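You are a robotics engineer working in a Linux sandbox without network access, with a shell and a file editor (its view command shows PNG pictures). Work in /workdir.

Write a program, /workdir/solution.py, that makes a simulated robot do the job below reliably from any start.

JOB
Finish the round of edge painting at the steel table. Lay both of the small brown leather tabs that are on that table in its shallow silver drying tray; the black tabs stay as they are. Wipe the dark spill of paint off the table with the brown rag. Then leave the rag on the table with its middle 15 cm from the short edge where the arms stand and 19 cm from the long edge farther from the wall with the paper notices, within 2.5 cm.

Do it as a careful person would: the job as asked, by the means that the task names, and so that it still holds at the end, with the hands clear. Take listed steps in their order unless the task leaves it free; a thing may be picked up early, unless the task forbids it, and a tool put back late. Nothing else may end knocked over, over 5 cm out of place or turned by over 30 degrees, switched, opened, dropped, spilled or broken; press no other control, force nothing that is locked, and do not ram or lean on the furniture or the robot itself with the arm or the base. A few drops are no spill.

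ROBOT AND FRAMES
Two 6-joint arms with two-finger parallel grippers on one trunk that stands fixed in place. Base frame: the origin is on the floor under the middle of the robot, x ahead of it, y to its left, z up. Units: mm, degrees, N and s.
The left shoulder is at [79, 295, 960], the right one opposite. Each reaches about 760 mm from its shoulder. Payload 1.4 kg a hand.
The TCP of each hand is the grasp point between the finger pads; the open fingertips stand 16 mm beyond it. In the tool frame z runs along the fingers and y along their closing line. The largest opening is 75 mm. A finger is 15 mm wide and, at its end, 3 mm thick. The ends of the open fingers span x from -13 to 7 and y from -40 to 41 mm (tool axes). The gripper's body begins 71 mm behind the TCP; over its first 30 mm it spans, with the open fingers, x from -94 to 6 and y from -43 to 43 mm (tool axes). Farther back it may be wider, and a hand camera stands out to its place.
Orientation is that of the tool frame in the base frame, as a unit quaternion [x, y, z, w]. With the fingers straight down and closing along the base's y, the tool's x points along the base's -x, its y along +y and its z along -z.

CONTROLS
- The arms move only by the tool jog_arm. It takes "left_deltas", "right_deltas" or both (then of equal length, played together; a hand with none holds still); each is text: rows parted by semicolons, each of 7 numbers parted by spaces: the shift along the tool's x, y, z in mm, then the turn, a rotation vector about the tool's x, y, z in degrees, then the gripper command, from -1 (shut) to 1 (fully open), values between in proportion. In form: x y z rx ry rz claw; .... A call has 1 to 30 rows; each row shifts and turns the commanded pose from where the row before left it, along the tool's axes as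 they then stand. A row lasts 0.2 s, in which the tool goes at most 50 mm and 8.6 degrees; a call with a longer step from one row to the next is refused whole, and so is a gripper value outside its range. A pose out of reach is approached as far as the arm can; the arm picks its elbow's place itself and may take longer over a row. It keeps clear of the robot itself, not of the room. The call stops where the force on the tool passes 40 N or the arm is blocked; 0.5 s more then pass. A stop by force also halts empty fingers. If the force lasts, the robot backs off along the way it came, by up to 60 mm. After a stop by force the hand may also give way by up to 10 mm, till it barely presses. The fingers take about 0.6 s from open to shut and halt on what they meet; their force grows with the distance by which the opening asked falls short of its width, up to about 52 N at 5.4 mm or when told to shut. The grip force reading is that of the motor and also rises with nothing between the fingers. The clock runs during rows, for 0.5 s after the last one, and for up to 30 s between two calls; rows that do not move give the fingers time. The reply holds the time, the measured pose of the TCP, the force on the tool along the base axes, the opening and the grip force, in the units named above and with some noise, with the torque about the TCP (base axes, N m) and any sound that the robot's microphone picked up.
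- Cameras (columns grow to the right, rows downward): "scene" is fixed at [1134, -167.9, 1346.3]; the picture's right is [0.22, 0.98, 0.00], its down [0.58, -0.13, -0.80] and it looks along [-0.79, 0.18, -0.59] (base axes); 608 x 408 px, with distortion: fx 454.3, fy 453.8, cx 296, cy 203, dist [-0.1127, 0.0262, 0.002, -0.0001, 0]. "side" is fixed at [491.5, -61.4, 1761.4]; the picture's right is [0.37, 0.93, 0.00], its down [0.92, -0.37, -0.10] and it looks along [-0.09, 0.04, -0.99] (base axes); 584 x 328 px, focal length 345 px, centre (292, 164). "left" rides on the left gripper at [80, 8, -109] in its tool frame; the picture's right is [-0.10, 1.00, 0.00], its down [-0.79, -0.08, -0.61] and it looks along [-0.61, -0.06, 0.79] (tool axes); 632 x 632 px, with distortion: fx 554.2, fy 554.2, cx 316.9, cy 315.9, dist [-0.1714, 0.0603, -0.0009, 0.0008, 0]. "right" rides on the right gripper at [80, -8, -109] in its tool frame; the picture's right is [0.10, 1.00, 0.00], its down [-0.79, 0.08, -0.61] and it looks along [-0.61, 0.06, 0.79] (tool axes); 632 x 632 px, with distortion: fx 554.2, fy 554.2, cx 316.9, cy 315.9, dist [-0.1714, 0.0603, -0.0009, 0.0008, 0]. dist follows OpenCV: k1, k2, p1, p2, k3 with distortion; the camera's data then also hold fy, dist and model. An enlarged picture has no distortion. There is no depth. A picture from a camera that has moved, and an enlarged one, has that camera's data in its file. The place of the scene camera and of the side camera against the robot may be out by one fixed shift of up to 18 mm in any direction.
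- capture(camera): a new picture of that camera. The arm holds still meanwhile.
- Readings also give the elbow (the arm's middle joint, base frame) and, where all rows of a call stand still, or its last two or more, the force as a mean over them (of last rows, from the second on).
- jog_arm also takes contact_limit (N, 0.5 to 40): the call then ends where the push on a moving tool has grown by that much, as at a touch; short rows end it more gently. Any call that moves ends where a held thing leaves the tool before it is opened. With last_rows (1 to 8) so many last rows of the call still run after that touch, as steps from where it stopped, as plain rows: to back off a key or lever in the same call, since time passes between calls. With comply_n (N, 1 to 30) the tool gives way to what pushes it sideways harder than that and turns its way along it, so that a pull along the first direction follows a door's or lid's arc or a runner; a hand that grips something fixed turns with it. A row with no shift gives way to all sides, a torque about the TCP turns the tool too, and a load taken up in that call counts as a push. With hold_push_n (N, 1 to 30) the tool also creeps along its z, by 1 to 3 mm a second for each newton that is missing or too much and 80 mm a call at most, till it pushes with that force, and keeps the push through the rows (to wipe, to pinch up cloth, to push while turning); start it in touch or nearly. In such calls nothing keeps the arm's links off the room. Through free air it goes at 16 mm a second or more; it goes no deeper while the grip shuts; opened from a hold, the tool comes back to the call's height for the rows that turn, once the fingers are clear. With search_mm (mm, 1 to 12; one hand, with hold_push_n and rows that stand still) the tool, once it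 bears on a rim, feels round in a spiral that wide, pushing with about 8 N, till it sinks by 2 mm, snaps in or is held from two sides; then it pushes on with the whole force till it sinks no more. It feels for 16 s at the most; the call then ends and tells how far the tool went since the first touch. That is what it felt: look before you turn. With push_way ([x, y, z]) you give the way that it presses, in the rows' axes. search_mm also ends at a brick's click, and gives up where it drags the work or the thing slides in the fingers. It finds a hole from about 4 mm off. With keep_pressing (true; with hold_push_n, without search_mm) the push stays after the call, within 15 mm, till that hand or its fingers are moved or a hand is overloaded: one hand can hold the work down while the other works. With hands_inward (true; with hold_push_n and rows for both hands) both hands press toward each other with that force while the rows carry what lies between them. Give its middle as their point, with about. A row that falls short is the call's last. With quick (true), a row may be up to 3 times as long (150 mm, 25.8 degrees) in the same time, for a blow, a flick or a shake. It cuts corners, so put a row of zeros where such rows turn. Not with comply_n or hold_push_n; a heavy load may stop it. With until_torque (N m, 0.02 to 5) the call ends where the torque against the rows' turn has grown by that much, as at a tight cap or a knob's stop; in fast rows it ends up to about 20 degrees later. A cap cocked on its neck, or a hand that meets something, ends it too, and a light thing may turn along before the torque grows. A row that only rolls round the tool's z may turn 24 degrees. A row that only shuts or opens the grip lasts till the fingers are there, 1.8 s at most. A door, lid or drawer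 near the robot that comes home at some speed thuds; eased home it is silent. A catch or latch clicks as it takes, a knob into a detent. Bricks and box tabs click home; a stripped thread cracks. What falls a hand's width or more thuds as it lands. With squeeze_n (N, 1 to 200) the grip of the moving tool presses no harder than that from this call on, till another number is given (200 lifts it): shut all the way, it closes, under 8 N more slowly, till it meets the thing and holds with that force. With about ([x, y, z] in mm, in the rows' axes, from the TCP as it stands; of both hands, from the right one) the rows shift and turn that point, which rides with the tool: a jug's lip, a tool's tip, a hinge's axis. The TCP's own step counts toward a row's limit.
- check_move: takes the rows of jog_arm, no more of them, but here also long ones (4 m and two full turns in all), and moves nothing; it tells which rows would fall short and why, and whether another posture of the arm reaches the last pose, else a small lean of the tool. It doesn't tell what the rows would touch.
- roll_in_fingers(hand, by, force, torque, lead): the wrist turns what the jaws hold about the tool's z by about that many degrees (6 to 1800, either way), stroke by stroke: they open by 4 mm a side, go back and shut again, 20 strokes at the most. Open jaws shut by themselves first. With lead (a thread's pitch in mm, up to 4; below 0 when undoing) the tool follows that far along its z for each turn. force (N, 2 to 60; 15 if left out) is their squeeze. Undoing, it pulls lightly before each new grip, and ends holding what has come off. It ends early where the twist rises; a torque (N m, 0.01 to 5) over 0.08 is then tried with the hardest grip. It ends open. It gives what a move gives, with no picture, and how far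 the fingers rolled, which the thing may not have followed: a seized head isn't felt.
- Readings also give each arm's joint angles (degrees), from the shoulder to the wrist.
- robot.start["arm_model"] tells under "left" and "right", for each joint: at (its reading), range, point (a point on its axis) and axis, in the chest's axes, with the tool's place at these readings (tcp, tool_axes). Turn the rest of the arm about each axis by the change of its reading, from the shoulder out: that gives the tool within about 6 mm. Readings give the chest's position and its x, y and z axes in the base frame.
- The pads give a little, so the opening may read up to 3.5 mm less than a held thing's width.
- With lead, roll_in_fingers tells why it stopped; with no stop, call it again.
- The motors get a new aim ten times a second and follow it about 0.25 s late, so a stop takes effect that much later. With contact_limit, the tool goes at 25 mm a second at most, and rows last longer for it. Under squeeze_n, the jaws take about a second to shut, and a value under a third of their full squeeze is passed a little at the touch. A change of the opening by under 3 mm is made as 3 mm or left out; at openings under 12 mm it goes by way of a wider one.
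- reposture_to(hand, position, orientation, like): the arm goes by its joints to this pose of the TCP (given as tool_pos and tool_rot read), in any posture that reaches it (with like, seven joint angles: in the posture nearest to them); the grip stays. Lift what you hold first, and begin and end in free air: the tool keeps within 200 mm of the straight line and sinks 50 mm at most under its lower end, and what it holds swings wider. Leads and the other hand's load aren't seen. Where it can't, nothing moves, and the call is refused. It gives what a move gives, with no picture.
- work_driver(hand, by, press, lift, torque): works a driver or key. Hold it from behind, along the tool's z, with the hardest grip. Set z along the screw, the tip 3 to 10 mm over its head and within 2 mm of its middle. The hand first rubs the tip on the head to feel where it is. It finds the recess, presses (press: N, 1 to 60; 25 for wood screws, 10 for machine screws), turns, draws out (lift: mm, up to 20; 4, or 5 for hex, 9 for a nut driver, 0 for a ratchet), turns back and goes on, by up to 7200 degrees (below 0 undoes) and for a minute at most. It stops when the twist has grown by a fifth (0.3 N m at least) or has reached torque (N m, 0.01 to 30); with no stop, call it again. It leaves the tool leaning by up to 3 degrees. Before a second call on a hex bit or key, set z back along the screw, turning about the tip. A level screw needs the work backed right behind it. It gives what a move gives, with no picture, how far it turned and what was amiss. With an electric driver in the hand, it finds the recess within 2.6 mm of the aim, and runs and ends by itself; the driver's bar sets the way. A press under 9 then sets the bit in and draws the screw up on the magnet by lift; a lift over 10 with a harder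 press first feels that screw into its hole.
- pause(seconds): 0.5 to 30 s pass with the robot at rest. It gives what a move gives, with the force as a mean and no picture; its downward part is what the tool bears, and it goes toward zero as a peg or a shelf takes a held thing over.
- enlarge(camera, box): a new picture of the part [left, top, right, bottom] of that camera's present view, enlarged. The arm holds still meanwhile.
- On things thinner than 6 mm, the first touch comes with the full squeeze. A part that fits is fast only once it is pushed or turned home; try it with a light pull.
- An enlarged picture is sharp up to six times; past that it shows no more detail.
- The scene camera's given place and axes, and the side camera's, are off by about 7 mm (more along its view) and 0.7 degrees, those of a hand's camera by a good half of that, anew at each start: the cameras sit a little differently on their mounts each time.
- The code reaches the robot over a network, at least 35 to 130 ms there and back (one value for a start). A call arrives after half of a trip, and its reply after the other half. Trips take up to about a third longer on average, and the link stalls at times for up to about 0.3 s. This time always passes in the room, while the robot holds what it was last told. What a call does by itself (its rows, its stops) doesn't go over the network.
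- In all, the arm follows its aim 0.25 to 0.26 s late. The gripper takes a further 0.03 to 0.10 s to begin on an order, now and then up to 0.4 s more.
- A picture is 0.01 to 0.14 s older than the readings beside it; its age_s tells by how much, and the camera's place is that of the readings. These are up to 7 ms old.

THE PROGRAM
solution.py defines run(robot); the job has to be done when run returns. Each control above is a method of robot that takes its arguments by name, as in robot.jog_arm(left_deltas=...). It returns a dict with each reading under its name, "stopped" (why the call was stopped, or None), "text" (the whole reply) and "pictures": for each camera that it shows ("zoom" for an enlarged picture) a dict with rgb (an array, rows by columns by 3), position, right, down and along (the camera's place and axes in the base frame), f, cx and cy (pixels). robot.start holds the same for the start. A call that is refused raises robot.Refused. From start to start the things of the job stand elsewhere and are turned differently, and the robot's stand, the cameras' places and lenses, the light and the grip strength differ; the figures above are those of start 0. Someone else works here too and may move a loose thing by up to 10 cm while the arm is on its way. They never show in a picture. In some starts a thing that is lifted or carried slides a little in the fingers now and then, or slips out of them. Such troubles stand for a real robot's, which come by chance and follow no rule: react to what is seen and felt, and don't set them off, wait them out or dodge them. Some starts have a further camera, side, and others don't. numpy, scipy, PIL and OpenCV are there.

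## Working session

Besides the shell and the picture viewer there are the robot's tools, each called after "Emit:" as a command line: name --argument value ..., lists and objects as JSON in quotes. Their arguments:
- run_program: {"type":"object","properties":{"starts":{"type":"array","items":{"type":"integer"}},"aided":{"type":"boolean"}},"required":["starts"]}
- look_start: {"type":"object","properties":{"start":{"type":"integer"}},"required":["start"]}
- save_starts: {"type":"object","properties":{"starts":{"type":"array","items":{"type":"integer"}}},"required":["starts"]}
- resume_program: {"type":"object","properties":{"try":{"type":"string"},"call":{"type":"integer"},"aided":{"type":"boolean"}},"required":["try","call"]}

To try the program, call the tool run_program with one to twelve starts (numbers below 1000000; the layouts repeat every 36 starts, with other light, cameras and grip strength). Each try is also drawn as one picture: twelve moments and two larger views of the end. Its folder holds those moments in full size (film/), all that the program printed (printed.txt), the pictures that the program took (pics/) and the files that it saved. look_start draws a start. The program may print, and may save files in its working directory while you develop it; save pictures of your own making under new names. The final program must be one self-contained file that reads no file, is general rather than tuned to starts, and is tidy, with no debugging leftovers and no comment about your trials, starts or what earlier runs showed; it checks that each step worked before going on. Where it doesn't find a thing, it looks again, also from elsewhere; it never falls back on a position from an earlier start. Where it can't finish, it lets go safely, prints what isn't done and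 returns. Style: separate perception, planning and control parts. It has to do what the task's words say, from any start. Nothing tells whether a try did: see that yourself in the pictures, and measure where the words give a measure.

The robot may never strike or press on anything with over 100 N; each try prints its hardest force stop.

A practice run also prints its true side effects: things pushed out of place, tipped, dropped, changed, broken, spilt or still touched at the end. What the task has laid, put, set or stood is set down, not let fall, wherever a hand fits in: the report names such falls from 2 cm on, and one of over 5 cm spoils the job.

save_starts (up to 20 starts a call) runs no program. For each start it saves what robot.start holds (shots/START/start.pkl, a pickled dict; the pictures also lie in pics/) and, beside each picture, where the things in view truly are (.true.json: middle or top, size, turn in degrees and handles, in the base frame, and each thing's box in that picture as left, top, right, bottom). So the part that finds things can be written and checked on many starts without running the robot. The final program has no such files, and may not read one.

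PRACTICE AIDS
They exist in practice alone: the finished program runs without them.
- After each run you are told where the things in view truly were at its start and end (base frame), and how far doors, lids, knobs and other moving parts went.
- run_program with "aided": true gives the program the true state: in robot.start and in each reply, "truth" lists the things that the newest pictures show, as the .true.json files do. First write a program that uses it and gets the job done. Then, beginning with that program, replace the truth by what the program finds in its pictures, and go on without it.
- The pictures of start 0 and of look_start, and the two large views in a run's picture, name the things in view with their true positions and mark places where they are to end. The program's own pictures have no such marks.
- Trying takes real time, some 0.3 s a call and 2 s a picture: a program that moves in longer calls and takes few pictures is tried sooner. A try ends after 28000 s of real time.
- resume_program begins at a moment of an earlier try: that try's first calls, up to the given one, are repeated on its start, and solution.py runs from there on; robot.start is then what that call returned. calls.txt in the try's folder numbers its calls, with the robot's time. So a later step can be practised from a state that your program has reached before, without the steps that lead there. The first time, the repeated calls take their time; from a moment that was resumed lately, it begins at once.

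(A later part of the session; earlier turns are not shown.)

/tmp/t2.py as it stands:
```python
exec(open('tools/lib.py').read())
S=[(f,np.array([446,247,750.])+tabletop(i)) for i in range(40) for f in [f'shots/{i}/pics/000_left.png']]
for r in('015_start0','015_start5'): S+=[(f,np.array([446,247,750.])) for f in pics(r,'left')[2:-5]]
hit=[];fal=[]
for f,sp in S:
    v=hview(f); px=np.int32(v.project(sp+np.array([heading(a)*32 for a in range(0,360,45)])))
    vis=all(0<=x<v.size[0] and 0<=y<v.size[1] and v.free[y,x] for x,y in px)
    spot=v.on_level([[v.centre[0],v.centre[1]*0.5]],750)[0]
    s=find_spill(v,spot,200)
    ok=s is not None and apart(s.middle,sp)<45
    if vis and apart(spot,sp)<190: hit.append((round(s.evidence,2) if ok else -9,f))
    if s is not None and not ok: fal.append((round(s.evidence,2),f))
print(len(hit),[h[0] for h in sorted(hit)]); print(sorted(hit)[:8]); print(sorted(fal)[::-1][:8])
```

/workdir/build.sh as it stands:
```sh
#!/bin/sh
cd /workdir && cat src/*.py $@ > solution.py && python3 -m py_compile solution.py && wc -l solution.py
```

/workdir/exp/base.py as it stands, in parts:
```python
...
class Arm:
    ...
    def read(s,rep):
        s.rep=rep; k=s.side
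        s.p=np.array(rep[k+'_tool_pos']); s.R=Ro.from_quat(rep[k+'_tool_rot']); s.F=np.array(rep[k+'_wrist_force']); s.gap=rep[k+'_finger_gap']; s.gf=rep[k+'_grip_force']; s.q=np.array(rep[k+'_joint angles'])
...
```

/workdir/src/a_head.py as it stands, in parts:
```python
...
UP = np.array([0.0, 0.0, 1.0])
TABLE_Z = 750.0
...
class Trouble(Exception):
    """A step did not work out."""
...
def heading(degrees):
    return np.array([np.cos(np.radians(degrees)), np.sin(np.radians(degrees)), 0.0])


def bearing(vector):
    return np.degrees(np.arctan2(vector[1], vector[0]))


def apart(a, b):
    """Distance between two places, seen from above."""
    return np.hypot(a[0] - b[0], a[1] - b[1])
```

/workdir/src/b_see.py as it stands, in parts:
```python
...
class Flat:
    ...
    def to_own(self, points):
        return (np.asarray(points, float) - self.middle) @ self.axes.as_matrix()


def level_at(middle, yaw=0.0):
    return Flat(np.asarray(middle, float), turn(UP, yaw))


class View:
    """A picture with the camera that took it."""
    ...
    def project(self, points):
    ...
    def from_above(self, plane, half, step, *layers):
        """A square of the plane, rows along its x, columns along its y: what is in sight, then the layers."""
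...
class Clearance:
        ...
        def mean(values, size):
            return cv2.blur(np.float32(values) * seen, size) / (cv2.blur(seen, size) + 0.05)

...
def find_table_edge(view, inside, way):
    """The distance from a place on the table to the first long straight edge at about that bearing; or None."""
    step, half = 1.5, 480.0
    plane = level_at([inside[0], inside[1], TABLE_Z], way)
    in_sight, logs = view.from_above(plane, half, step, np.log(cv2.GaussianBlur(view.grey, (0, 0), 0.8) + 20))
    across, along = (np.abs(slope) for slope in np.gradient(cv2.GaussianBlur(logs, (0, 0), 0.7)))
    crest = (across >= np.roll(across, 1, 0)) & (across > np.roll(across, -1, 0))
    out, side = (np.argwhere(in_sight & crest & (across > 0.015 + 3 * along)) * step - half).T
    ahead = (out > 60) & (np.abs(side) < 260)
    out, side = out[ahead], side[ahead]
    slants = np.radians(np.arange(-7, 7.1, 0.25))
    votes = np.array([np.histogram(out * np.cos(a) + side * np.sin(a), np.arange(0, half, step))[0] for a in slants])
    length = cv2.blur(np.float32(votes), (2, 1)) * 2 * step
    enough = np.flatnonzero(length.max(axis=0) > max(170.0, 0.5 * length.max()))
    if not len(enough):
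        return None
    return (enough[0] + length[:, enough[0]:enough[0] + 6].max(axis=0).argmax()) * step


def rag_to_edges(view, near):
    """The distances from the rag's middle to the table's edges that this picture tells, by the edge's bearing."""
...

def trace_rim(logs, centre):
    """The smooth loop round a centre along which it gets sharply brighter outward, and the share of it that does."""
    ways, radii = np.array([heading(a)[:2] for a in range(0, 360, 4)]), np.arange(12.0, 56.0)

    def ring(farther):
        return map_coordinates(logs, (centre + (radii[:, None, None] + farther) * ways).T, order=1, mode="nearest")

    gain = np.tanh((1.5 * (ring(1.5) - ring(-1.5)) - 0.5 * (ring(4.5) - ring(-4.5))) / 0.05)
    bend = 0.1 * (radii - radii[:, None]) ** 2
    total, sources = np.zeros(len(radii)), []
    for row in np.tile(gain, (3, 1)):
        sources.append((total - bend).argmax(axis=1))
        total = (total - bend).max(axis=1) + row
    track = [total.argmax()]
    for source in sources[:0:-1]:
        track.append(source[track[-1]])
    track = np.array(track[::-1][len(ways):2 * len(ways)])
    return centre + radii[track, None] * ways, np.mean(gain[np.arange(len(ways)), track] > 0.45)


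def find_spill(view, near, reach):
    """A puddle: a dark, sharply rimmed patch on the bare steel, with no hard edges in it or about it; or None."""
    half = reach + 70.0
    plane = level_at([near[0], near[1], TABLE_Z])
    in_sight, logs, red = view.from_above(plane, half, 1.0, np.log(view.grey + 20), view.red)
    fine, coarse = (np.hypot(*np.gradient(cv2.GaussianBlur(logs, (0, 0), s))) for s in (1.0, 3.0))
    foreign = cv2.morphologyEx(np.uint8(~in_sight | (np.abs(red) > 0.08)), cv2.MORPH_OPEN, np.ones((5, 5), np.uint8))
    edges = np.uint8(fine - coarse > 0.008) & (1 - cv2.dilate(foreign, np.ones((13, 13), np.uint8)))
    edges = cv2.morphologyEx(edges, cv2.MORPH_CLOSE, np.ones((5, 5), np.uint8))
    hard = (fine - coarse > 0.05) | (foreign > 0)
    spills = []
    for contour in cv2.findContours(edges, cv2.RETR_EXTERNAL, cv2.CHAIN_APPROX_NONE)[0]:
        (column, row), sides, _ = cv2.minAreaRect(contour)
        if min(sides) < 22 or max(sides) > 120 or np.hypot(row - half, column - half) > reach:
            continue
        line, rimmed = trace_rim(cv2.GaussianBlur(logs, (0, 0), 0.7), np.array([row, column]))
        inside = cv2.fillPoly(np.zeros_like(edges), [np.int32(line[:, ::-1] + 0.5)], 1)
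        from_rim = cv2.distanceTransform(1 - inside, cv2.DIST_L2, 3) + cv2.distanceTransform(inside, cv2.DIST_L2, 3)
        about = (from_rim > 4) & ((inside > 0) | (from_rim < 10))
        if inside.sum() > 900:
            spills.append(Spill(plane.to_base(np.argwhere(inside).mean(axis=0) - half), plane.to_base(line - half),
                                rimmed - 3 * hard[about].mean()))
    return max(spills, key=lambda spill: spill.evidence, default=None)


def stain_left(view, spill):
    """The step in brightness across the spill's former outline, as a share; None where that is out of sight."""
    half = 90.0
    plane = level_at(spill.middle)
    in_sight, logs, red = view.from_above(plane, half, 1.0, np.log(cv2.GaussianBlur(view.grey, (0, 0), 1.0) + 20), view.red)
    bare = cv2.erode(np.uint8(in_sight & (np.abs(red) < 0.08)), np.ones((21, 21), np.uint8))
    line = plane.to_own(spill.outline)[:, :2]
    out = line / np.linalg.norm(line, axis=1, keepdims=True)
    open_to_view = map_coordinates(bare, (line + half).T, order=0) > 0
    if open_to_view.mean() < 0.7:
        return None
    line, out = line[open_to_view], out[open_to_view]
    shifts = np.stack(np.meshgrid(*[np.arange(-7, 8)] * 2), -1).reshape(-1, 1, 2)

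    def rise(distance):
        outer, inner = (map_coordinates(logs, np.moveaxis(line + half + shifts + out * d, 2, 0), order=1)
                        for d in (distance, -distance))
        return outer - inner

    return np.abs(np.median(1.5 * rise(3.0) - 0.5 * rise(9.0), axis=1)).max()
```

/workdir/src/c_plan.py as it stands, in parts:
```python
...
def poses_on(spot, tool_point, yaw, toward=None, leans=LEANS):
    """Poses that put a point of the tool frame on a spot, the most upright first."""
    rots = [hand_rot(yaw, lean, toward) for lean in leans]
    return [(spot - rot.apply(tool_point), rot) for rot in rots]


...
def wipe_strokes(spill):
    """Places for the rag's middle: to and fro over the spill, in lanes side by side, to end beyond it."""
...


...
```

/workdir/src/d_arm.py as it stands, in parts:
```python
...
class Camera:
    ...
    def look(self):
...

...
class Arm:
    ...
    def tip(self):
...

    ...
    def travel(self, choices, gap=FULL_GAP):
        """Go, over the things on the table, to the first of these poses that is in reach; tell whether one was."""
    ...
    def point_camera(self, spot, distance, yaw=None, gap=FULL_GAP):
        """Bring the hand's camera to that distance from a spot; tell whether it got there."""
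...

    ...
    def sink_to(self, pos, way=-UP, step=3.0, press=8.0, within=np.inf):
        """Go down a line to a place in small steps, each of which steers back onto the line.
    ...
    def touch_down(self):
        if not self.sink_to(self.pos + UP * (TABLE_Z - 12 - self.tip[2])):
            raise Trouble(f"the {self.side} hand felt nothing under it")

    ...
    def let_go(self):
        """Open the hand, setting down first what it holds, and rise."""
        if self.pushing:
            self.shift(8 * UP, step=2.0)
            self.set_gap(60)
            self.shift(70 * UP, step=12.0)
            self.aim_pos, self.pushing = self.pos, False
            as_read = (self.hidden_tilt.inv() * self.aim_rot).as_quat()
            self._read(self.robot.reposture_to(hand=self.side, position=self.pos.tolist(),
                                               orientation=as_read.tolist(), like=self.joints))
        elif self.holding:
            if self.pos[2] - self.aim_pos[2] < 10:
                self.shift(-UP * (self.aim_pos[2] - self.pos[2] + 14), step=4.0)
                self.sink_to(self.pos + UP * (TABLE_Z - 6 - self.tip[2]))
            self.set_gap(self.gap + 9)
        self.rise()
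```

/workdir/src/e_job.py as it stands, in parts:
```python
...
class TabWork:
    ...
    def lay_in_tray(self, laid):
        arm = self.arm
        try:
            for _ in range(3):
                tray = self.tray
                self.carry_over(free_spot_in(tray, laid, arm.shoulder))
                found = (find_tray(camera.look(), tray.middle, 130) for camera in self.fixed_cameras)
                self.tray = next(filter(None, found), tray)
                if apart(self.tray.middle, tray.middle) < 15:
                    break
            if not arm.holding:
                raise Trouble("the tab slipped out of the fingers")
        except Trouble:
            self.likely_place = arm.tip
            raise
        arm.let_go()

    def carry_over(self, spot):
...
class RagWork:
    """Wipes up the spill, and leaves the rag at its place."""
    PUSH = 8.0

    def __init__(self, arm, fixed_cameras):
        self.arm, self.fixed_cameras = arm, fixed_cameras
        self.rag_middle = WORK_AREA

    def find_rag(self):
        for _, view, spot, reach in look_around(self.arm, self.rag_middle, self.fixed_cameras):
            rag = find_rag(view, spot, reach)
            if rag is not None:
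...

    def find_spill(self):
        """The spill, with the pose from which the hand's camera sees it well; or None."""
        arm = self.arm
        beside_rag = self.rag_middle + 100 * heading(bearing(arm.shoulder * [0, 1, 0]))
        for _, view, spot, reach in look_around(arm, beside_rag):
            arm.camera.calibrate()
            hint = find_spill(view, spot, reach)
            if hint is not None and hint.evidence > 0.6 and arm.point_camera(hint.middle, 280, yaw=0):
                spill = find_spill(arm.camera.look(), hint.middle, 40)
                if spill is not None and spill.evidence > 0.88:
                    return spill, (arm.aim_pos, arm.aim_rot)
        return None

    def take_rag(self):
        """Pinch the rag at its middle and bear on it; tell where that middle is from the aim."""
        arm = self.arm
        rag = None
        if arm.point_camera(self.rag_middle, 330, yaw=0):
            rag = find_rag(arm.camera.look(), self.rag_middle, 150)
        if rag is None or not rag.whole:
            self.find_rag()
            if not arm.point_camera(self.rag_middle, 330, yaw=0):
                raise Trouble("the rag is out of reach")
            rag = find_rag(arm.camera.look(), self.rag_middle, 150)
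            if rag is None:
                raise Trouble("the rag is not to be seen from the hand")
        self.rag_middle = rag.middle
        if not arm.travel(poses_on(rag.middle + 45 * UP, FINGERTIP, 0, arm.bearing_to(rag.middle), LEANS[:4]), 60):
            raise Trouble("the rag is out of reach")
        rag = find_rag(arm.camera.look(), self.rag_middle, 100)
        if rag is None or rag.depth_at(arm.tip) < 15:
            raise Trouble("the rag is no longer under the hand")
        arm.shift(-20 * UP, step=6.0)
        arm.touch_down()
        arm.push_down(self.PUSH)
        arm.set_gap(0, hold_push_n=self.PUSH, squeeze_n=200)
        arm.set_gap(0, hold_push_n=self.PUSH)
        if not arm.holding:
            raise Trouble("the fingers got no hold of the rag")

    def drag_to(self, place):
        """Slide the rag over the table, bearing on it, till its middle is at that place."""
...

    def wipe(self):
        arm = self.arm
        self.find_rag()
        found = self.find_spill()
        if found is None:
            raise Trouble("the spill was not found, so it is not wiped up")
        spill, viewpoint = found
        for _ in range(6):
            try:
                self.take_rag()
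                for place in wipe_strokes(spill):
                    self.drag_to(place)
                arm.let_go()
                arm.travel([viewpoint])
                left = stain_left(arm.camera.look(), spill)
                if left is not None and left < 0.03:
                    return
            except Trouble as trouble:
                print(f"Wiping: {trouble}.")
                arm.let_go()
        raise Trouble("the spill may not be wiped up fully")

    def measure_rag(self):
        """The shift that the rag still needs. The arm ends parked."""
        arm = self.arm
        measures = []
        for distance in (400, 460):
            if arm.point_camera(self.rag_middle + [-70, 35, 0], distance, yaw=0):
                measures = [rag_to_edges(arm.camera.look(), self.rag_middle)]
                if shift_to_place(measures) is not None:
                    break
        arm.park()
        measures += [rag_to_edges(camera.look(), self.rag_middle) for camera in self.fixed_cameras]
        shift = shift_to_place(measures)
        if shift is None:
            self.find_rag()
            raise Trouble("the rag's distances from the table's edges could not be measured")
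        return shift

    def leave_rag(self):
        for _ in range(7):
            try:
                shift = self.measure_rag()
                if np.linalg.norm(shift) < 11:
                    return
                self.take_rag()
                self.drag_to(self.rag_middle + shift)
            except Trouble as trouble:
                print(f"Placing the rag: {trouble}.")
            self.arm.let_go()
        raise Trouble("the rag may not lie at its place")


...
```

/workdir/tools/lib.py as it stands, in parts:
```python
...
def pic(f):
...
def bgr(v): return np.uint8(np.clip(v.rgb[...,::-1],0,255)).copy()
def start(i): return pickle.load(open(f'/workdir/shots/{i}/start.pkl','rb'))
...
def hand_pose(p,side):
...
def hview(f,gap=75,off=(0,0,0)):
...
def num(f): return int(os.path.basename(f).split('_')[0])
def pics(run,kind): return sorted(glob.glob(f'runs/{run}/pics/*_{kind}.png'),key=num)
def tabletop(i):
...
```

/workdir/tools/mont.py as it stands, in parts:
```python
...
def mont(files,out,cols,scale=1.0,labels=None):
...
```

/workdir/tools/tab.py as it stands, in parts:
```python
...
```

```bash
cd /workdir && cut -c1-170 runs/016_start5/trace.txt
```

```text
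[  2    2.2] find_tray -> Flat([ 613. -237.  766.] yaw 0 tilt [0. 0.])
[  5    8.2] travel True right tip [ 568.1 -241.4  821.2] lag [-0.3  0.8  5.2] gap 44.9 lean 18
[  6    8.2] measure_camera_offset -> [-1.8  0.   1.2]
[  7    8.2] find_tray -> Flat([ 612.4 -247.   766. ] yaw -3 tilt [0. 0.])
[  7    8.2] tabs_in_tray [] box [ 392.3 -156.1  808. ]
[ 10   12.6] travel True right tip [351.1 -25.7 933.8] lag [-0.7  0.8  1.9] gap 75.0 lean 0
[ 14   14.6] travel True right tip [429.5   7.5 838.7] lag [1.9 3.1 3. ] gap 75.0 lean 6
[ 16   14.6] fit_tab -> Flat([427.3   6.3 756.8] yaw 88 tilt [-4.5 -2.6])
[ 18   14.6] fit_tab -> Flat([419.6   1.9 757.3] yaw 88 tilt [0.2 0.1])
[ 22   18.1] fit_tab -> Flat([416.2   4.4 757.8] yaw 88 tilt [ 0.6 -0.4])
[ 33   31.0] sink_to False right tip [416.    3.8 765.5] lag [-0.1 -0.9  4.1] gap 25.8 lean 1
[ 35   31.0] fit_tab -> Flat([415.9   4.1 757. ] yaw 88 tilt [ 0.6 -0.4])
[ 35   31.0] is_over True [-0.3  0.1  8.5] Pinch(yaw 0 spot [0. 0.] gap 26.0 m 3.5 lean 0)
[ 42   38.3] sink_to True right tip [417.3   4.9 753.7] lag [ 6.3  3.6 12.5] gap 25.8 lean 1
[ 44   42.6] set_gap None right tip [413.1   4.7 753.2] lag [ 2.2  3.6 16. ] gap 14.5 lean 0
[ 46   45.0] pick_up tip [408.8  -1.  784.9] lag [ -2.3  -1.8 -11.1] gap 14.5 lean 1
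[ 49   49.2] carry_over tip [ 570.6 -247.4  790.2] lag [-1.9 -2.4  0.2] gap 14.5 lean 6
[ 50   49.2] find_tray -> Flat([ 611.3 -244.1  766. ] yaw 3 tilt [0. 0.])
[ 64   65.0] sink_to True right tip [ 577.6 -245.5  755.4] lag [ 9.7 -0.4 18.1] gap 14.5 lean 8
[ 65   66.9] set_gap None right tip [ 577.1 -244.4  755.6] lag [ 9.2  0.7 18.3] gap 23.3 lean 8
[ 67   69.9] let_go None right tip [ 557.2 -246.7  833.4] lag [ 2.4 -0.2 -5.7] gap 23.3 lean 6
[ 68   69.9] find_tray -> Flat([ 611. -249.  766.] yaw 0 tilt [0. 0.])
[ 69   69.9] tabs_in_tray [array([-37.3,  -9.1, -14. ])] box [ 395.2 -165.4  808. ]
[ 71   75.8] travel True right tip [388.  -22.  936.3] lag [-2.   0.9  4.4] gap 75.0 lean 1
[ 74   77.4] travel True right tip [350.9 -25.4 929.2] lag [-0.6  1.2 -2.7] gap 75.0 lean 1
[ 77   79.2] travel True right tip [360.3 -67.6 832. ] lag [-0.6 -0.8 -4.2] gap 75.0 lean 1
[ 79   79.2] fit_tab -> Flat([365.  -69.9 756.2] yaw 72 tilt [0.2 0.3])
[ 83   82.5] fit_tab -> Flat([362.7 -67.7 756.3] yaw 73 tilt [ 0.4 -0.1])
[ 96   97.1] sink_to False right tip [364.2 -67.8 763.9] lag [1.6 0.7 1.7] gap 24.1 lean 0
[ 98   97.1] fit_tab -> Flat([362.5 -66.7 755.7] yaw 73 tilt [ 0.4 -0.1])
[ 98   97.1] is_over True [-0.6 -0.5  8.2] Pinch(yaw 0 spot [-0.  -1.2] gap 23.5 m 2.2 lean 0)
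[105  104.3] sink_to True right tip [364.  -66.6 752. ] lag [ 2.7  1.4 10.3] gap 23.9 lean 1
[107  108.6] set_gap None right tip [362.8 -66.6 751.3] lag [ 1.6  1.3 13.6] gap 14.9 lean 1
[109  111.0] pick_up tip [359.2 -70.6 790.1] lag [-2.  -2.3 -5.9] gap 14.9 lean 1
[114  115.8] carry_over tip [ 618.8 -246.9  793.4] lag [-2.3  2.2  3.4] gap 14.9 lean 18
[115  115.8] find_tray -> Flat([ 610. -248.  766.] yaw 0 tilt [0. 0.])
[128  130.3] sink_to True right tip [ 624.8 -247.5  761.7] lag [11.8  1.9 18.1] gap 14.9 lean 21
[129  132.1] set_gap None right tip [ 624.7 -246.5  762. ] lag [11.7  2.7 18.3] gap 23.9 lean 21
[131  134.8] let_go None right tip [ 600.1 -249.4  833. ] lag [ 0.4  1.1 -6.8] gap 23.9 lean 18
[132  134.8] find_tray -> Flat([ 607.9 -252.   766. ] yaw -3 tilt [0. 0.])
[133  134.8] tabs_in_tray [array([ 13. ,  -5.8, -14. ]), array([-37. , -11.3, -14. ])] box [ 393.5 -165.8  808. ]
[135  141.0] find_rag -> Rag([445.  138.9 762. ] 16892 True)
[137  143.6] travel True left tip [407.2 244.2 934.2] lag [ 0.4 -0.8  2.3] gap 75.0 lean 0
[139  143.6] measure_camera_offset -> [ 4.8 -1.5 -2.4]
[139  143.6] find_spill -> Spill([446.7 252.8 750. ] ev 1.00)
[141  145.4] travel True left tip [427.  253.9 892.8] lag [1.  1.1 7.4] gap 75.0 lean 0
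[142  145.4] find_spill -> Spill([444.4 252.  750. ] ev 0.99)
[144  147.3] travel True left tip [408.4 139.6 945.1] lag [2.1 0.8 1.2] gap 75.0 lean 1
[145  147.3] find_rag -> Rag([442.6 140.3 762. ] 18168 False)
[146  147.3] find_rag -> Rag([445.8 138.5 762. ] 16916 True)
[148  148.9] travel True left tip [408.9 139.2 945.1] lag [1.8 0.8 1.2] gap 75.0 lean 1
[149  148.9] find_rag -> Rag([442.8 140.  762. ] 18228 False)
[151  150.8] travel True left tip [446.8 136.2 810.4] lag [ 3.8 -3.7  3.4] gap 60.1 lean 1
[152  150.8] find_rag -> Rag([445.7 137.1 762. ] 13172 False)
[167  166.2] sink_to True left tip [444.5 137.7 758.8] lag [ 1.2 -1.9 13.8] gap 59.8 lean 1
[168  168.0] set_gap None left tip [444.5 137.7 757.3] lag [ 1.2 -1.9 12.3] gap 59.8 lean 1
[169  171.2] set_gap None left tip [446.5 136.3 756.2] lag [ 3.1 -3.1 11.2] gap 11.1 lean 1
[170  173.0] set_gap None left tip [446.7 136.4 756.1] lag [ 3.3 -3.  11.1] gap 11.1 lean 1
[170  173.0] take_rag tip [446.7 136.4 756.1] lag [ 3.3 -3.  11.1] gap 11.1 lean 1 rag [442.8 140.  762. ]
[172  176.2] drag_to tip [458.3 291.6 755.6] lag [ 12.7 -19.2  10.5] gap 10.9 lean 5 rag [444.4 312.  762. ]
[174  178.9] drag_to tip [454.7 200.4 756. ] lag [ 9.3  8.4 11. ] gap 10.9 lean 2 rag [444.4 192.  762. ]
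[176  181.5] drag_to tip [447.6 292.  755.2] lag [ 15.9 -18.8  10.1] gap 10.9 lean 5 rag [430.4 312.  762. ]
[178  184.2] drag_to tip [440.3 200.3 755.9] lag [ 8.9  8.3 10.9] gap 10.9 lean 2 rag [430.4 192.  762. ]
[180  186.8] drag_to tip [463.2 297.6 755.6] lag [  4.  -13.5  10.6] gap 10.9 lean 3 rag [458.4 312.  762. ]
[182  189.4] drag_to tip [467.  200.5 756.1] lag [ 7.6  8.6 11.1] gap 10.9 lean 2 rag [458.4 192.  762. ]
[184  192.1] drag_to tip [460.6 293.3 755.7] lag [ 14.9 -17.6  10.6] gap 10.9 lean 5 rag [444.4 312.  762. ]
[186  194.7] drag_to tip [454.3 201.2 756.1] lag [ 8.8  9.2 11.1] gap 10.7 lean 3 rag [444.4 192.  762. ]
[188  197.4] drag_to tip [445.8 293.5 755.5] lag [ 14.1 -17.4  10.4] gap 10.7 lean 5 rag [430.4 312.  762. ]
[190  200.0] drag_to tip [438.9 200.  756.1] lag [ 7.5  8.  11.1] gap 10.7 lean 2 rag [430.4 192.  762. ]
[192  202.7] drag_to tip [462.  298.3 755.7] lag [  2.8 -12.9  10.7] gap 10.7 lean 3 rag [458.4 312.  762. ]
[194  205.3] drag_to tip [466.1 201.2 756.1] lag [ 6.7  9.2 11.1] gap 10.7 lean 2 rag [458.4 192.  762. ]
[196  208.6] drag_to tip [457.5 350.2 755.6] lag [ 11.9 -15.8  10.6] gap 10.7 lean 4 rag [444.4 367.  762. ]
[198  212.5] set_gap None left tip [453.7 356.4 756.8] lag [ 8.3 -9.9  3.8] gap 59.2 lean 3
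[201  216.5] let_go None left tip [428.9 360.2 834.2] lag [-0.4 -1.3 -4.8] gap 59.8 lean 0
[203  218.3] travel True left tip [422.3 251.6 879. ] lag [-3.4 -1.1 -6.4] gap 74.8 lean 1
[204  218.3] stain_left -> 0.03209436
[206  220.3] travel True left tip [403.6 365.  936.5] lag [-1.9 -1.9 -7.4] gap 74.8 lean 1
[207  220.3] find_rag -> Rag([437.8 364.1 762. ] 19344 False)
[208  220.3] find_rag -> Rag([435.1 355.9 762. ] 14688 False)
[210  221.8] travel True left tip [396.9 357.  940.4] lag [ 0.7  1.2 -3.5] gap 74.8 lean 1
[211  221.8] find_rag -> Rag([437.7 363.3 762. ] 19492 False)
[213  223.8] travel True left tip [436.4 362.2 811.6] lag [-1.5 -1.   4.6] gap 59.8 lean 1
[214  223.8] find_rag -> Rag([438.  359.6 762. ] 14140 False)
[230  240.2] sink_to True left tip [438.1 362.7 756.6] lag [ 3.   0.8 14.6] gap 59.8 lean 1
[231  242.0] set_gap None left tip [438.1 362.6 756.1] lag [ 3.   0.7 14.1] gap 59.6 lean 1
[232  244.7] set_gap None left tip [438.8 363.5 757.1] lag [ 3.7  1.5 15.1] gap 11.5 lean 1
[233  246.5] set_gap None left tip [438.8 363.6 757.1] lag [ 3.7  1.6 15.1] gap 11.5 lean 1
[233  246.5] take_rag tip [438.8 363.6 757.1] lag [ 3.7  1.6 15.1] gap 11.5 lean 1 rag [437.7 363.3 762. ]
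[235  248.2] drag_to tip [445.  323.9 757.1] lag [ 3.2 12.7 15.1] gap 11.5 lean 2 rag [444.4 312.  762. ]
[237  250.8] drag_to tip [449.2 201.6 757.6] lag [ 7.2 10.6 15.6] gap 11.5 lean 2 rag [444.4 192.  762. ]
[239  253.4] drag_to tip [443.3 294.  756.8] lag [ 14.9 -15.8  14.8] gap 11.3 lean 4 rag [430.4 312.  762. ]
[241  256.1] drag_to tip [436.3 201.2 757.4] lag [ 8.2 10.2 15.4] gap 11.3 lean 2 rag [430.4 192.  762. ]
[243  258.8] drag_to tip [459.8 298.3 757.2] lag [  3.9 -11.8  15.2] gap 11.3 lean 3 rag [458.4 312.  762. ]
[245  261.4] drag_to tip [463.2 201.3 757.4] lag [ 7.2 10.4 15.4] gap 11.3 lean 2 rag [458.4 192.  762. ]
[247  264.0] drag_to tip [457.2 293.  756.7] lag [ 14.8 -16.8  14.7] gap 11.3 lean 4 rag [444.4 312.  762. ]
[249  266.7] drag_to tip [450.8 201.1 757.4] lag [ 8.7 10.1 15.4] gap 11.3 lean 2 rag [444.4 192.  762. ]
[251  269.3] drag_to tip [443.5 293.4 756.7] lag [ 15.1 -16.4  14.6] gap 11.3 lean 5 rag [430.4 312.  762. ]
[253  272.0] drag_to tip [435.6 200.9 757.3] lag [ 7.5  9.9 15.3] gap 11.3 lean 2 rag [430.4 192.  762. ]
[255  274.6] drag_to tip [459.5 298.  757.3] lag [  3.6 -12.1  15.3] gap 11.3 lean 3 rag [458.4 312.  762. ]
[257  277.3] drag_to tip [462.5 200.1 757.2] lag [ 6.5  9.2 15.2] gap 11.3 lean 2 rag [458.4 192.  762. ]
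[259  280.5] drag_to tip [454.5 350.8 756.9] lag [ 12.2 -14.1  14.9] gap 11.3 lean 4 rag [444.4 367.  762. ]
[261  284.5] set_gap None left tip [451.3 362.3 755.9] lag [ 9.  -3.1  5.9] gap 59.4 lean 3
[264  288.4] let_go None left tip [427.4 359.8 834.6] lag [-1.1 -1.2 -4.4] gap 59.6 lean 1
[266  290.3] travel True left tip [424.1 250.1 879. ] lag [-1.5 -2.6 -6.4] gap 74.5 lean 1
[267  290.3] stain_left -> 0.019251108
[269  292.8] travel True left tip [ 311.9  401.1 1005.8] lag [ 1.6 -0.8 -3.2] gap 74.5 lean 1
[270  292.8] find_rag -> Rag([443.2 364.  762. ] 19592 True)
[270  292.8] rag_to_edges -> {180: np.float64(142.5), 90: np.float64(106.5)}
[270  292.8] shift_to_place -> [  7.5 -83.5   0. ]
[272  294.5] find_rag -> Rag([440.3 349.6 762. ] 14608 False)
[272  294.5] rag_to_edges -> {}
[273  294.5] find_rag -> Rag([457.9 357.1 762. ] 18776 True)
[273  294.5] rag_to_edges -> {180: np.float64(294.0), 90: np.float64(108.0)}
[273  294.5] shift_to_place -> [  7.5 -82.8   0. ]
[275  296.8] travel True left tip [403.3 366.6 947.6] lag [-2.5 -0.3  3.7] gap 74.5 lean 1
[276  296.8] find_rag -> Rag([443.5 357.7 762. ] 19316 False)
[277  296.8] find_rag -> Rag([440.5 349.9 762. ] 14532 False)
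[279  298.3] travel True left tip [401.9 349.6 944.6] lag [ 0.3 -0.2  0.7] gap 74.5 lean 0
[280  298.3] find_rag -> Rag([443.6 357.5 762. ] 19428 False)
[282  300.3] travel True left tip [445. 357. 813.] lag [ 1.1 -0.4  6. ] gap 59.6 lean 1
[283  300.3] find_rag -> Rag([445.2 354.9 762. ] 13916 False)
[299  316.7] sink_to True left tip [445.  357.4 756.5] lag [-1.2  0.3 14.5] gap 59.6 lean 1
[300  318.4] set_gap None left tip [445.1 357.2 755.7] lag [-1.1  0.1 13.7] gap 59.6 lean 1
[301  321.4] set_gap None left tip [446.9 356.9 755.8] lag [ 0.7 -0.2 13.8] gap 11.8 lean 0
[302  323.2] set_gap None left tip [447.1 356.9 755.6] lag [ 0.9 -0.2 13.6] gap 11.8 lean 1
[302  323.2] take_rag tip [447.1 356.9 755.6] lag [ 0.9 -0.2 13.6] gap 11.8 lean 1 rag [443.6 357.5 762. ]
[304  325.2] drag_to tip [456.6 287.6 755.4] lag [ 2.7 12.6 13.4] gap 11.5 lean 2 rag [451.1 274.7 762. ]
[306  333.6] set_gap None left tip [457.  282.1 756.7] lag [3.1 7.3 6.7] gap 60.3 lean 2
[309  337.6] let_go None left tip [437.7 280.1 834.5] lag [-2.6  1.1 -4.5] gap 60.5 lean 1
[311  340.0] travel True left tip [ 318.1  308.2 1003.9] lag [ 1.2 -1.6 -5.1] gap 75.0 lean 1
[312  340.0] find_rag -> Rag([449.7 288.1 762. ] 19728 True)
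[312  340.0] rag_to_edges -> {180: np.float64(148.5), 90: np.float64(180.0)}
[312  340.0] shift_to_place -> [  1.5 -10.    0. ]
[314  342.0] find_rag -> Rag([458.6 279.3 762. ] 17856 False)
[314  342.0] rag_to_edges -> {}
[315  342.0] find_rag -> Rag([464.4 281.7 762. ] 18892 True)
[315  342.0] rag_to_edges -> {180: np.float64(300.0), 90: np.float64(184.5)}
[315  342.0] shift_to_place -> [ 1.5 -7.8  0. ]
```

View /workdir/runs/016_start5/film.png

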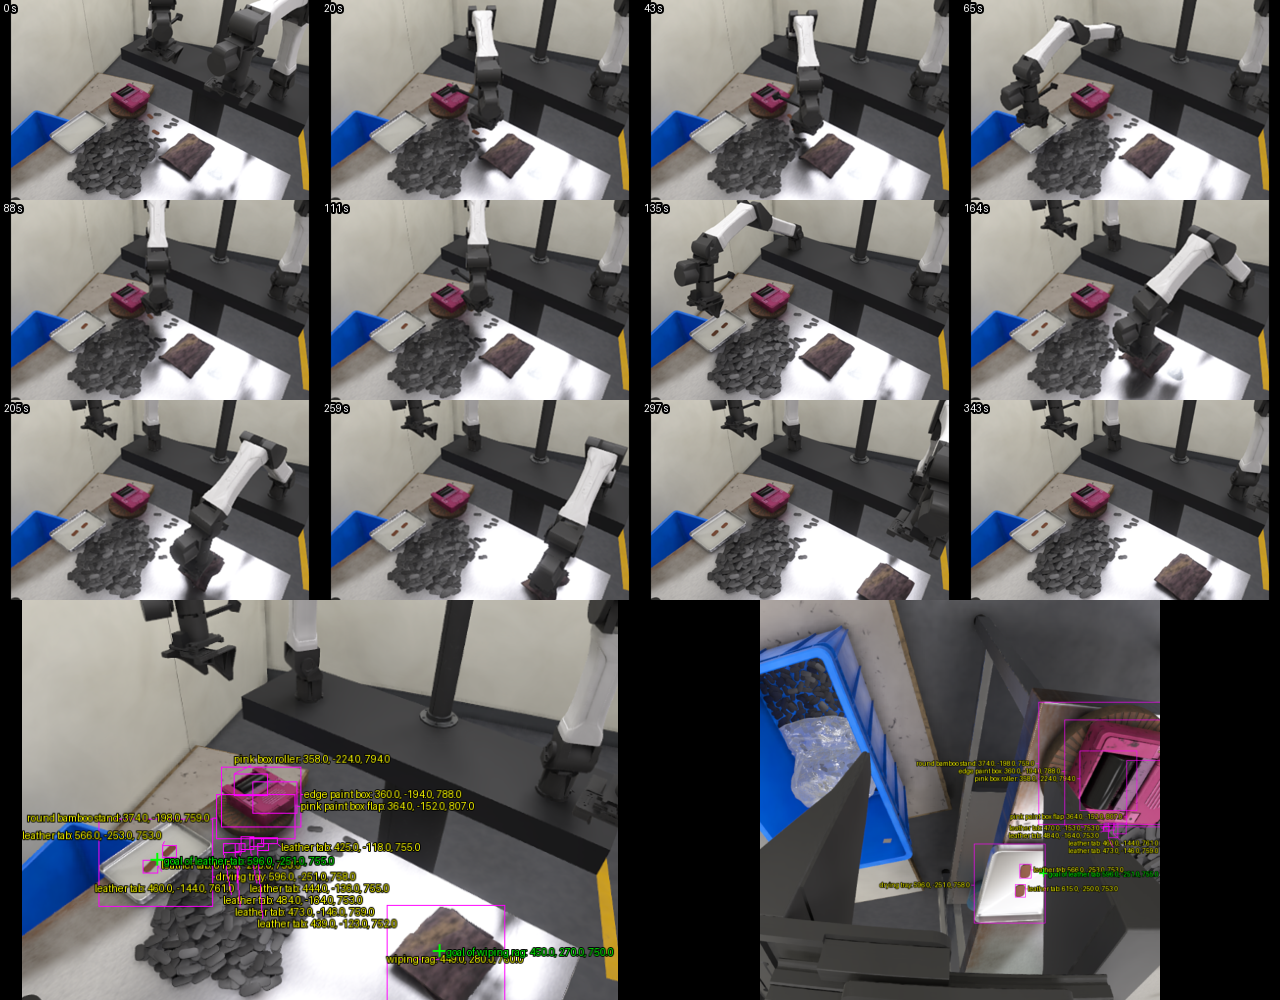

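```bash
cd /workdir && cat > /tmp/t5.py <<'E'
exec(open('tools/lib.py').read())
run=sys.argv[1]; c=np.array(eval(sys.argv[2]),float)
ims=[];lab=[]
for f in pics(run,'left')[2:]:
    v=hview(f); pos,R=hand_pose(pic(f),'left')
    if abs(pos[2]-900)>22: continue
    ins,L=v.from_above(level_at(c),70,0.5,np.log(v.grey+20))
    hp=cv2.GaussianBlur(L,(0,0),1.5)-cv2.GaussianBlur(L,(0,0),14)
    ims+=[cv2.cvtColor(np.uint8(np.clip(np.exp(L)-20,0,255)),cv2.COLOR_GRAY2BGR),cv2.cvtColor(np.uint8(np.clip(128+hp*1500,0,255)),cv2.COLOR_GRAY2BGR)]; lab+=[num(f),'']
mont(ims[0::2]+ims[1::2],'view/m.png',len(ims)//2,1.1,lab[0::2]+lab[1::2])
E
python3 /tmp/t5.py 016_start5 "(444,252,750)"
```

```text
(no output)
```

View /workdir/view/m.png

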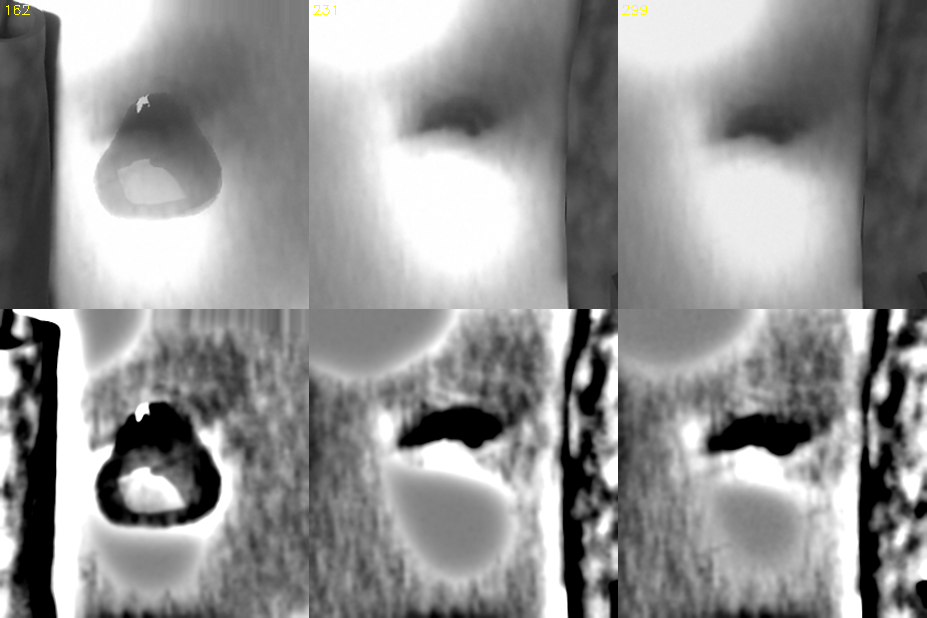

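```bash
cd /workdir && python3 - <<'E'
p='/workdir/src/b_see.py'; s=open(p).read()
a=s.index('def trace_rim'); b=s.index('def find_spill')
s=s[:a]+'''def step_outward(logs, points, ways):
    """The sudden part of the rise in brightness at these points of a map, along these ways."""
    def at(distance):
        return map_coordinates(logs, np.moveaxis(points + distance * ways, -1, 0), order=1, mode="nearest")

    return 1.5 * (at(1.5) - at(-1.5)) - 0.5 * (at(4.5) - at(-4.5))


def trace_rim(logs, centre):
    """The smooth loop round a centre along which it gets sharply brighter outward, and the share of it that does."""
    ways, radii = np.array([heading(a)[:2] for a in range(0, 360, 4)]), np.arange(12.0, 56.0)
    gain = np.tanh(step_outward(logs, centre + radii[:, None, None] * ways, ways).T / 0.05)
    bend = 0.1 * (radii - radii[:, None]) ** 2
    total, sources = np.zeros(len(radii)), []
    for row in np.tile(gain, (3, 1)):
        sources.append((total - bend).argmax(axis=1))
        total = (total - bend).max(axis=1) + row
    track = [total.argmax()]
    for source in sources[:0:-1]:
        track.append(source[track[-1]])
    track = np.array(track[::-1][len(ways):2 * len(ways)])
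    return centre + radii[track, None] * ways, np.mean(gain[np.arange(len(ways)), track] > 0.45)


'''+s[b:]
a=s.index('def stain_left')
s=s[:a]+'''def stain_left(view, spill):
    """The step in brightness across the spill's former outline, as a share; None where that is out of sight."""
    half = 90.0
    plane = level_at(spill.middle)
    in_sight, logs, red = view.from_above(plane, half, 1.0, np.log(view.grey + 20), view.red)
    bare = cv2.erode(np.uint8(in_sight & (np.abs(cv2.blur(red, (3, 3))) < 0.08)), np.ones((13, 13), np.uint8))
    line = plane.to_own(spill.outline)[:, :2]
    line = line[map_coordinates(bare, (line + half).T, order=0) > 0]
    if len(line) < 0.7 * len(spill.outline):
        return None
    shifts = np.stack(np.meshgrid(*[np.arange(-8, 9)] * 2), -1).reshape(-1, 1, 2)
    steps = step_outward(cv2.GaussianBlur(logs, (0, 0), 0.7), line + half + shifts,
                         line / np.linalg.norm(line, axis=1, keepdims=True))
    return np.median(steps, axis=1).max()


'''
open(p,'w').write(s)
E
cat > /tmp/t6.py <<'E'
exec(open('tools/lib.py').read())
F=pics('016_start5','left'); sp=find_spill(hview([f for f in F if num(f)==162][0]),np.array([444,252,750.]),40)
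ims=[];lab=[]
for f in F[1:]:
    v=hview(f); r=stain_left(v,sp); print(num(f),None if r is None else round(float(r),3),end=' | ')
    if r is not None and num(f)>200:
        im=bgr(v)
        for p in np.int32(v.project(sp.outline))[::6]: cv2.circle(im,tuple(p),1,(0,0,255),1)
        ims.append(im); lab.append(num(f))
mont(ims[:6],'view/m.png',3,0.55,lab)
print()
for run in('015_start0','015_start5'):
    print([None if r is None else round(float(r),2) for r in [stain_left(hview(f),find_spill(hview(pics(run,'left')[2]),np.array([444,252,750.]),40)) for f in pics(run,'left')[1:9]]])
E
python3 /tmp/t6.py; python3 /tmp/t2.py | sed 's/np.float64//g' | cut -c1-300
```

```text
158 0.118 | 159 0.115 | 162 0.133 | 165 0.098 | 169 0.091 | 172 None | 231 0.005 | 234 0.005 | 238 0.006 | 241 None | 299 0.014 | 302 None | 308 0.006 | 312 0.006 | 315 None | 346 None | 
[0.16, 0.17, 0.13, None, 0.16, 0.12, None, 0.14]
[0.14, 0.15, 0.16, 0.14, None, 0.19, 0.19, None]
32 [(0.93), (0.95), (0.96), (0.96), (0.97), (0.98), (0.99), (0.99), (0.99), (0.99), (1.0), (1.0), (1.0), (1.0), (1.0), (1.0), (1.0), (1.0), (1.0), (1.0), (1.0), (1.0), (1.0), (1.0), (1.0), (1.0), (1.0), (1.0), (1.0), (1.0), (1.0), (1.0)]
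[((0.93), 'shots/39/pics/000_left.png'), ((0.95), 'runs/015_start5/pics/1156_left.png'), ((0.96), 'runs/015_start0/pics/176_left.png'), ((0.96), 'shots/31/pics/000_left.png'), ((0.97), 'runs/015_start5/pics/1163_left.png'), ((0.98), 'runs/015_start0/pics/179_left.png'), ((0.99), 'shots/10/pics/000_l
[((0.83), 'shots/33/pics/000_left.png'), ((0.73), 'runs/015_start5/pics/1196_left.png'), ((0.7), 'runs/015_start0/pics/200_left.png'), ((0.54), 'shots/11/pics/000_left.png'), ((0.54), 'runs/015_start0/pics/191_left.png'), ((0.51), 'runs/015_start0/pics/203_left.png'), ((0.43), 'runs/015_start5/pics/
```

View /workdir/view/m.png

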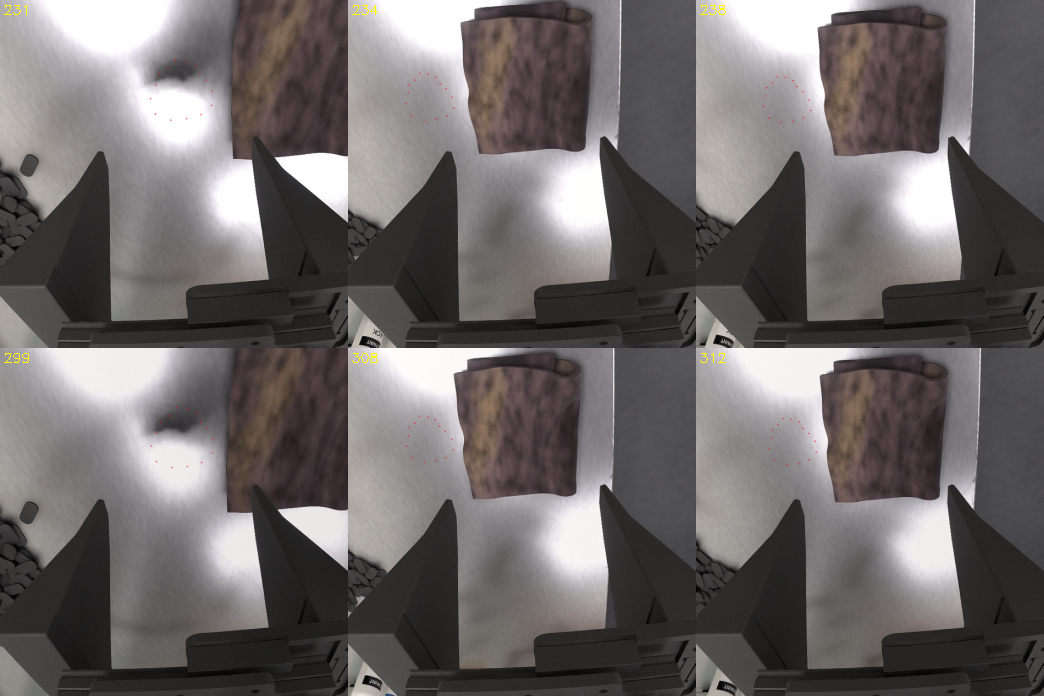

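```bash
cd /workdir && cat > /tmp/t7.py <<'E'
exec(open('tools/lib.py').read())
ims=[];lab=[]
for f in [pics('016_start5','side')[-1],pics('015_start0','side')[-1],pics('015_start0','scene')[-1]]:
    v=View(pic(f)); ins,rgb=v.from_above(level_at([450,270,750],180),400,2.0,v.rgb)
    ims.append(np.uint8(rgb[::-1,::-1,::-1]*ins[::-1,::-1,None]).copy()); lab.append(str({k:round(x) for k,x in rag_to_edges(v,np.array([450,270,750.])).items()}))
mont(ims,'view/m.png',3,1.0,lab)
E
python3 /tmp/t7.py
```

```text
(no output)
```

View /workdir/view/m.png

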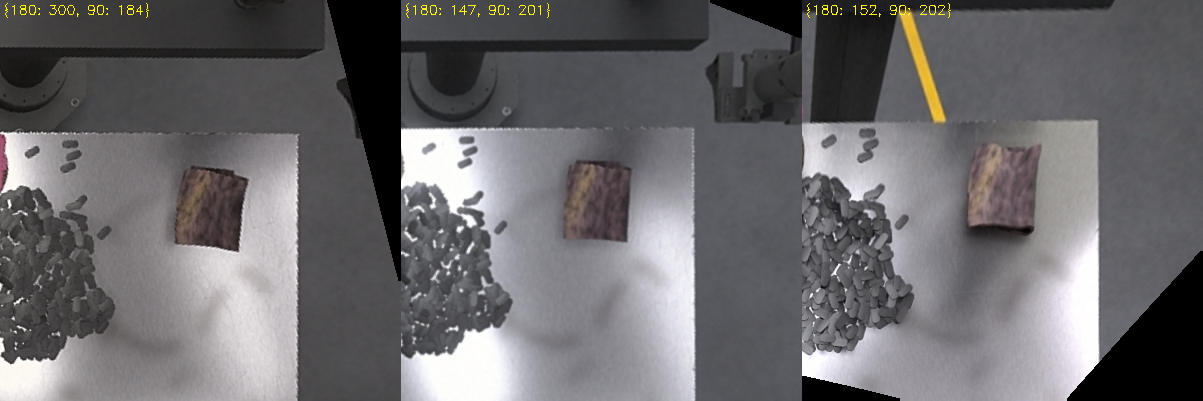

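```bash
cd /workdir && python3 - <<'E'
p='/workdir/src/b_see.py'; s=open(p).read()
s=s.replace("np.gradient(cv2.GaussianBlur(logs, (0, 0), 0.7)))\n    crest","np.gradient(cv2.GaussianBlur(logs, (0, 0), sigmaX=5.0, sigmaY=0.8)))\n    crest")
s=s.replace("across > 0.015 + 3 * along","across > 0.012 + 5 * along")
open(p,'w').write(s)
E
cat > /tmp/t8.py <<'E'
exec(open('tools/lib.py').read())
for cam in('scene','side'):
  R=[]
  for i in range(40):
    s=start(i)
    if cam not in s['pictures']: continue
    v=View(s['pictures'][cam]); m=rag_to_edges(v,np.array([436,143,750.])+tabletop(i))
    R.append((round(m[180]-136) if 180 in m else None, round(m[90]-317) if 90 in m else None))
  print(cam,R)
for f in [pics('016_start5','side')[-1],pics('015_start0','side')[-1],pics('015_start0','scene')[-1]]: print(rag_to_edges(View(pic(f)),np.array([450,270,750.])))
for f in [pics('016_start5','left')[-1],pics('015_start0','left')[-1],pics('015_start5','left')[-1]]: print(rag_to_edges(hview(f),np.array([450,270,750.])))
E
python3 /tmp/t8.py
```

```text
scene [(5, 10), (5, None), (6, 12), (5, 7), (-2, None), (2, None), (-1, -4), (0, 2), (-1, None), (2, 4), (4, 2), (6, 7), (6, 8), (4, 2), (6, 7), (-1, 10), (-1, 1), (-1, None), (5, 14), (5, None), (0, -2), (4, 12), (5, 12), (5, 13), (-2, 2), (4, None), (0, 0), (0, 4), (2, 4), (6, 12), (-1, 8), (4, 8), (212, 0), (0, 2), (2, 6), (6, 14), (6, 12), (2, None), (0, 1), (4, 10)]
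side [(2, 6), (-2, None), (-1, None), (4, None), (4, 7), (158, 2), (0, 2), (4, 7), (0, 4), (0, None), (2, 7), (4, 8), (209, -4), (2, -233), (4, None), (11, 14), (16, None), (17, 8), (14, None), (209, 7), (4, 7), (4, 8), (155, 6), (6, None), (2, 8), (29, None), (2, 4), (4, 6), (4, 6), (4, None), (156, 7), (5, None), (4, 6), (6, None), (14, None), (2, 6), (2, 6), (2, 8), (-1, 6), (0, 22)]
{180: np.float64(150.0), 90: np.float64(183.0)}
{180: np.float64(147.0), 90: np.float64(199.5)}
{180: np.float64(151.5), 90: np.float64(202.5)}
{180: np.float64(148.5), 90: np.float64(178.5)}
{180: np.float64(147.0), 90: np.float64(196.5)}
{180: np.float64(147.0), 90: np.float64(190.5)}
```

```bash
cd /workdir && python3 - <<'E'
p='/workdir/src/e_job.py'; s=open(p).read()
a=s.index('        rag = None\n        if arm.point_camera(self.rag_middle, 330'); b=s.index('        if not arm.travel(poses_on(rag.middle')
s=s[:a]+'''        for _ in range(3):
            expected = self.rag_middle
            if not arm.point_camera(expected - [15, 0, 0], 350, yaw=0):
                raise Trouble("the rag is out of reach")
            rag = find_rag(arm.camera.look(), expected, 150)
            if rag is None:
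                self.find_rag()
                continue
            self.rag_middle = rag.middle
            if apart(rag.middle, expected) < 25:
                break
        else:
            raise Trouble("the rag is not to be seen where it was")
'''+s[b:]
s=s.replace('''        """Pinch the rag at its middle and bear on it; tell where that middle is from the aim."""''','''        """Pinch the rag at its middle, and bear on it."""''')
s=s.replace('''        """The spill, with the pose from which the hand's camera sees it well; or None."""''','''        """The spill, made out from two places; or None."""''')
s=s.replace("return spill, (arm.aim_pos, arm.aim_rot)","return spill")
a=s.index('    def wipe(self)'); b=s.index('    def measure_rag')
s=s[:a]+'''    def is_clean(self, spill):
        """Look from both sides, since the lamps' glare on the steel may hide a stain."""
        stains = [stain_left(self.arm.camera.look(), spill) for side in (65, -65)
                  if self.arm.point_camera(spill.middle + [0, side, 0], 300, yaw=0)]
        return max((stain for stain in stains if stain is not None), default=1.0) < 0.016

    def wipe(self):
        self.find_rag()
        spill = self.find_spill()
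        if spill is None:
            raise Trouble("the spill was not found, so it is not wiped up")
        for _ in range(5):
            try:
                self.take_rag()
                for place in wipe_strokes(spill):
                    self.drag_to(place)
                self.arm.let_go()
                if self.is_clean(spill):
                    return
            except Trouble as trouble:
                print(f"Wiping: {trouble}.")
                self.arm.let_go()
        raise Trouble("the spill may not be wiped up fully")

'''+s[b:]
s=s.replace("self.drag_to(self.rag_middle + shift)","self.drag_to(self.rag_middle + shift + self.TRAIL * heading(bearing(shift)))")
s=s.replace("    PUSH = 8.0\n","    PUSH = 8.0      # N\n    TRAIL = 6.0     # how far the dragged rag stays behind the aim\n")
open(p,'w').write(s)
p='/workdir/src/d_arm.py'; s=open(p).read()
s=s.replace("self.sink_to(self.pos + UP * (TABLE_Z - 12 - self.tip[2]))","self.sink_to(self.pos + UP * (TABLE_Z - 12 - self.tip[2]), step=5.0)")
s=s.replace("self.sink_to(self.pos + UP * (TABLE_Z - 6 - self.tip[2]))","self.sink_to(self.pos + UP * (TABLE_Z - 6 - self.tip[2]), step=4.0)")
open(p,'w').write(s)
E
./build.sh exp/dev.py
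```

```text
1157 solution.py
```

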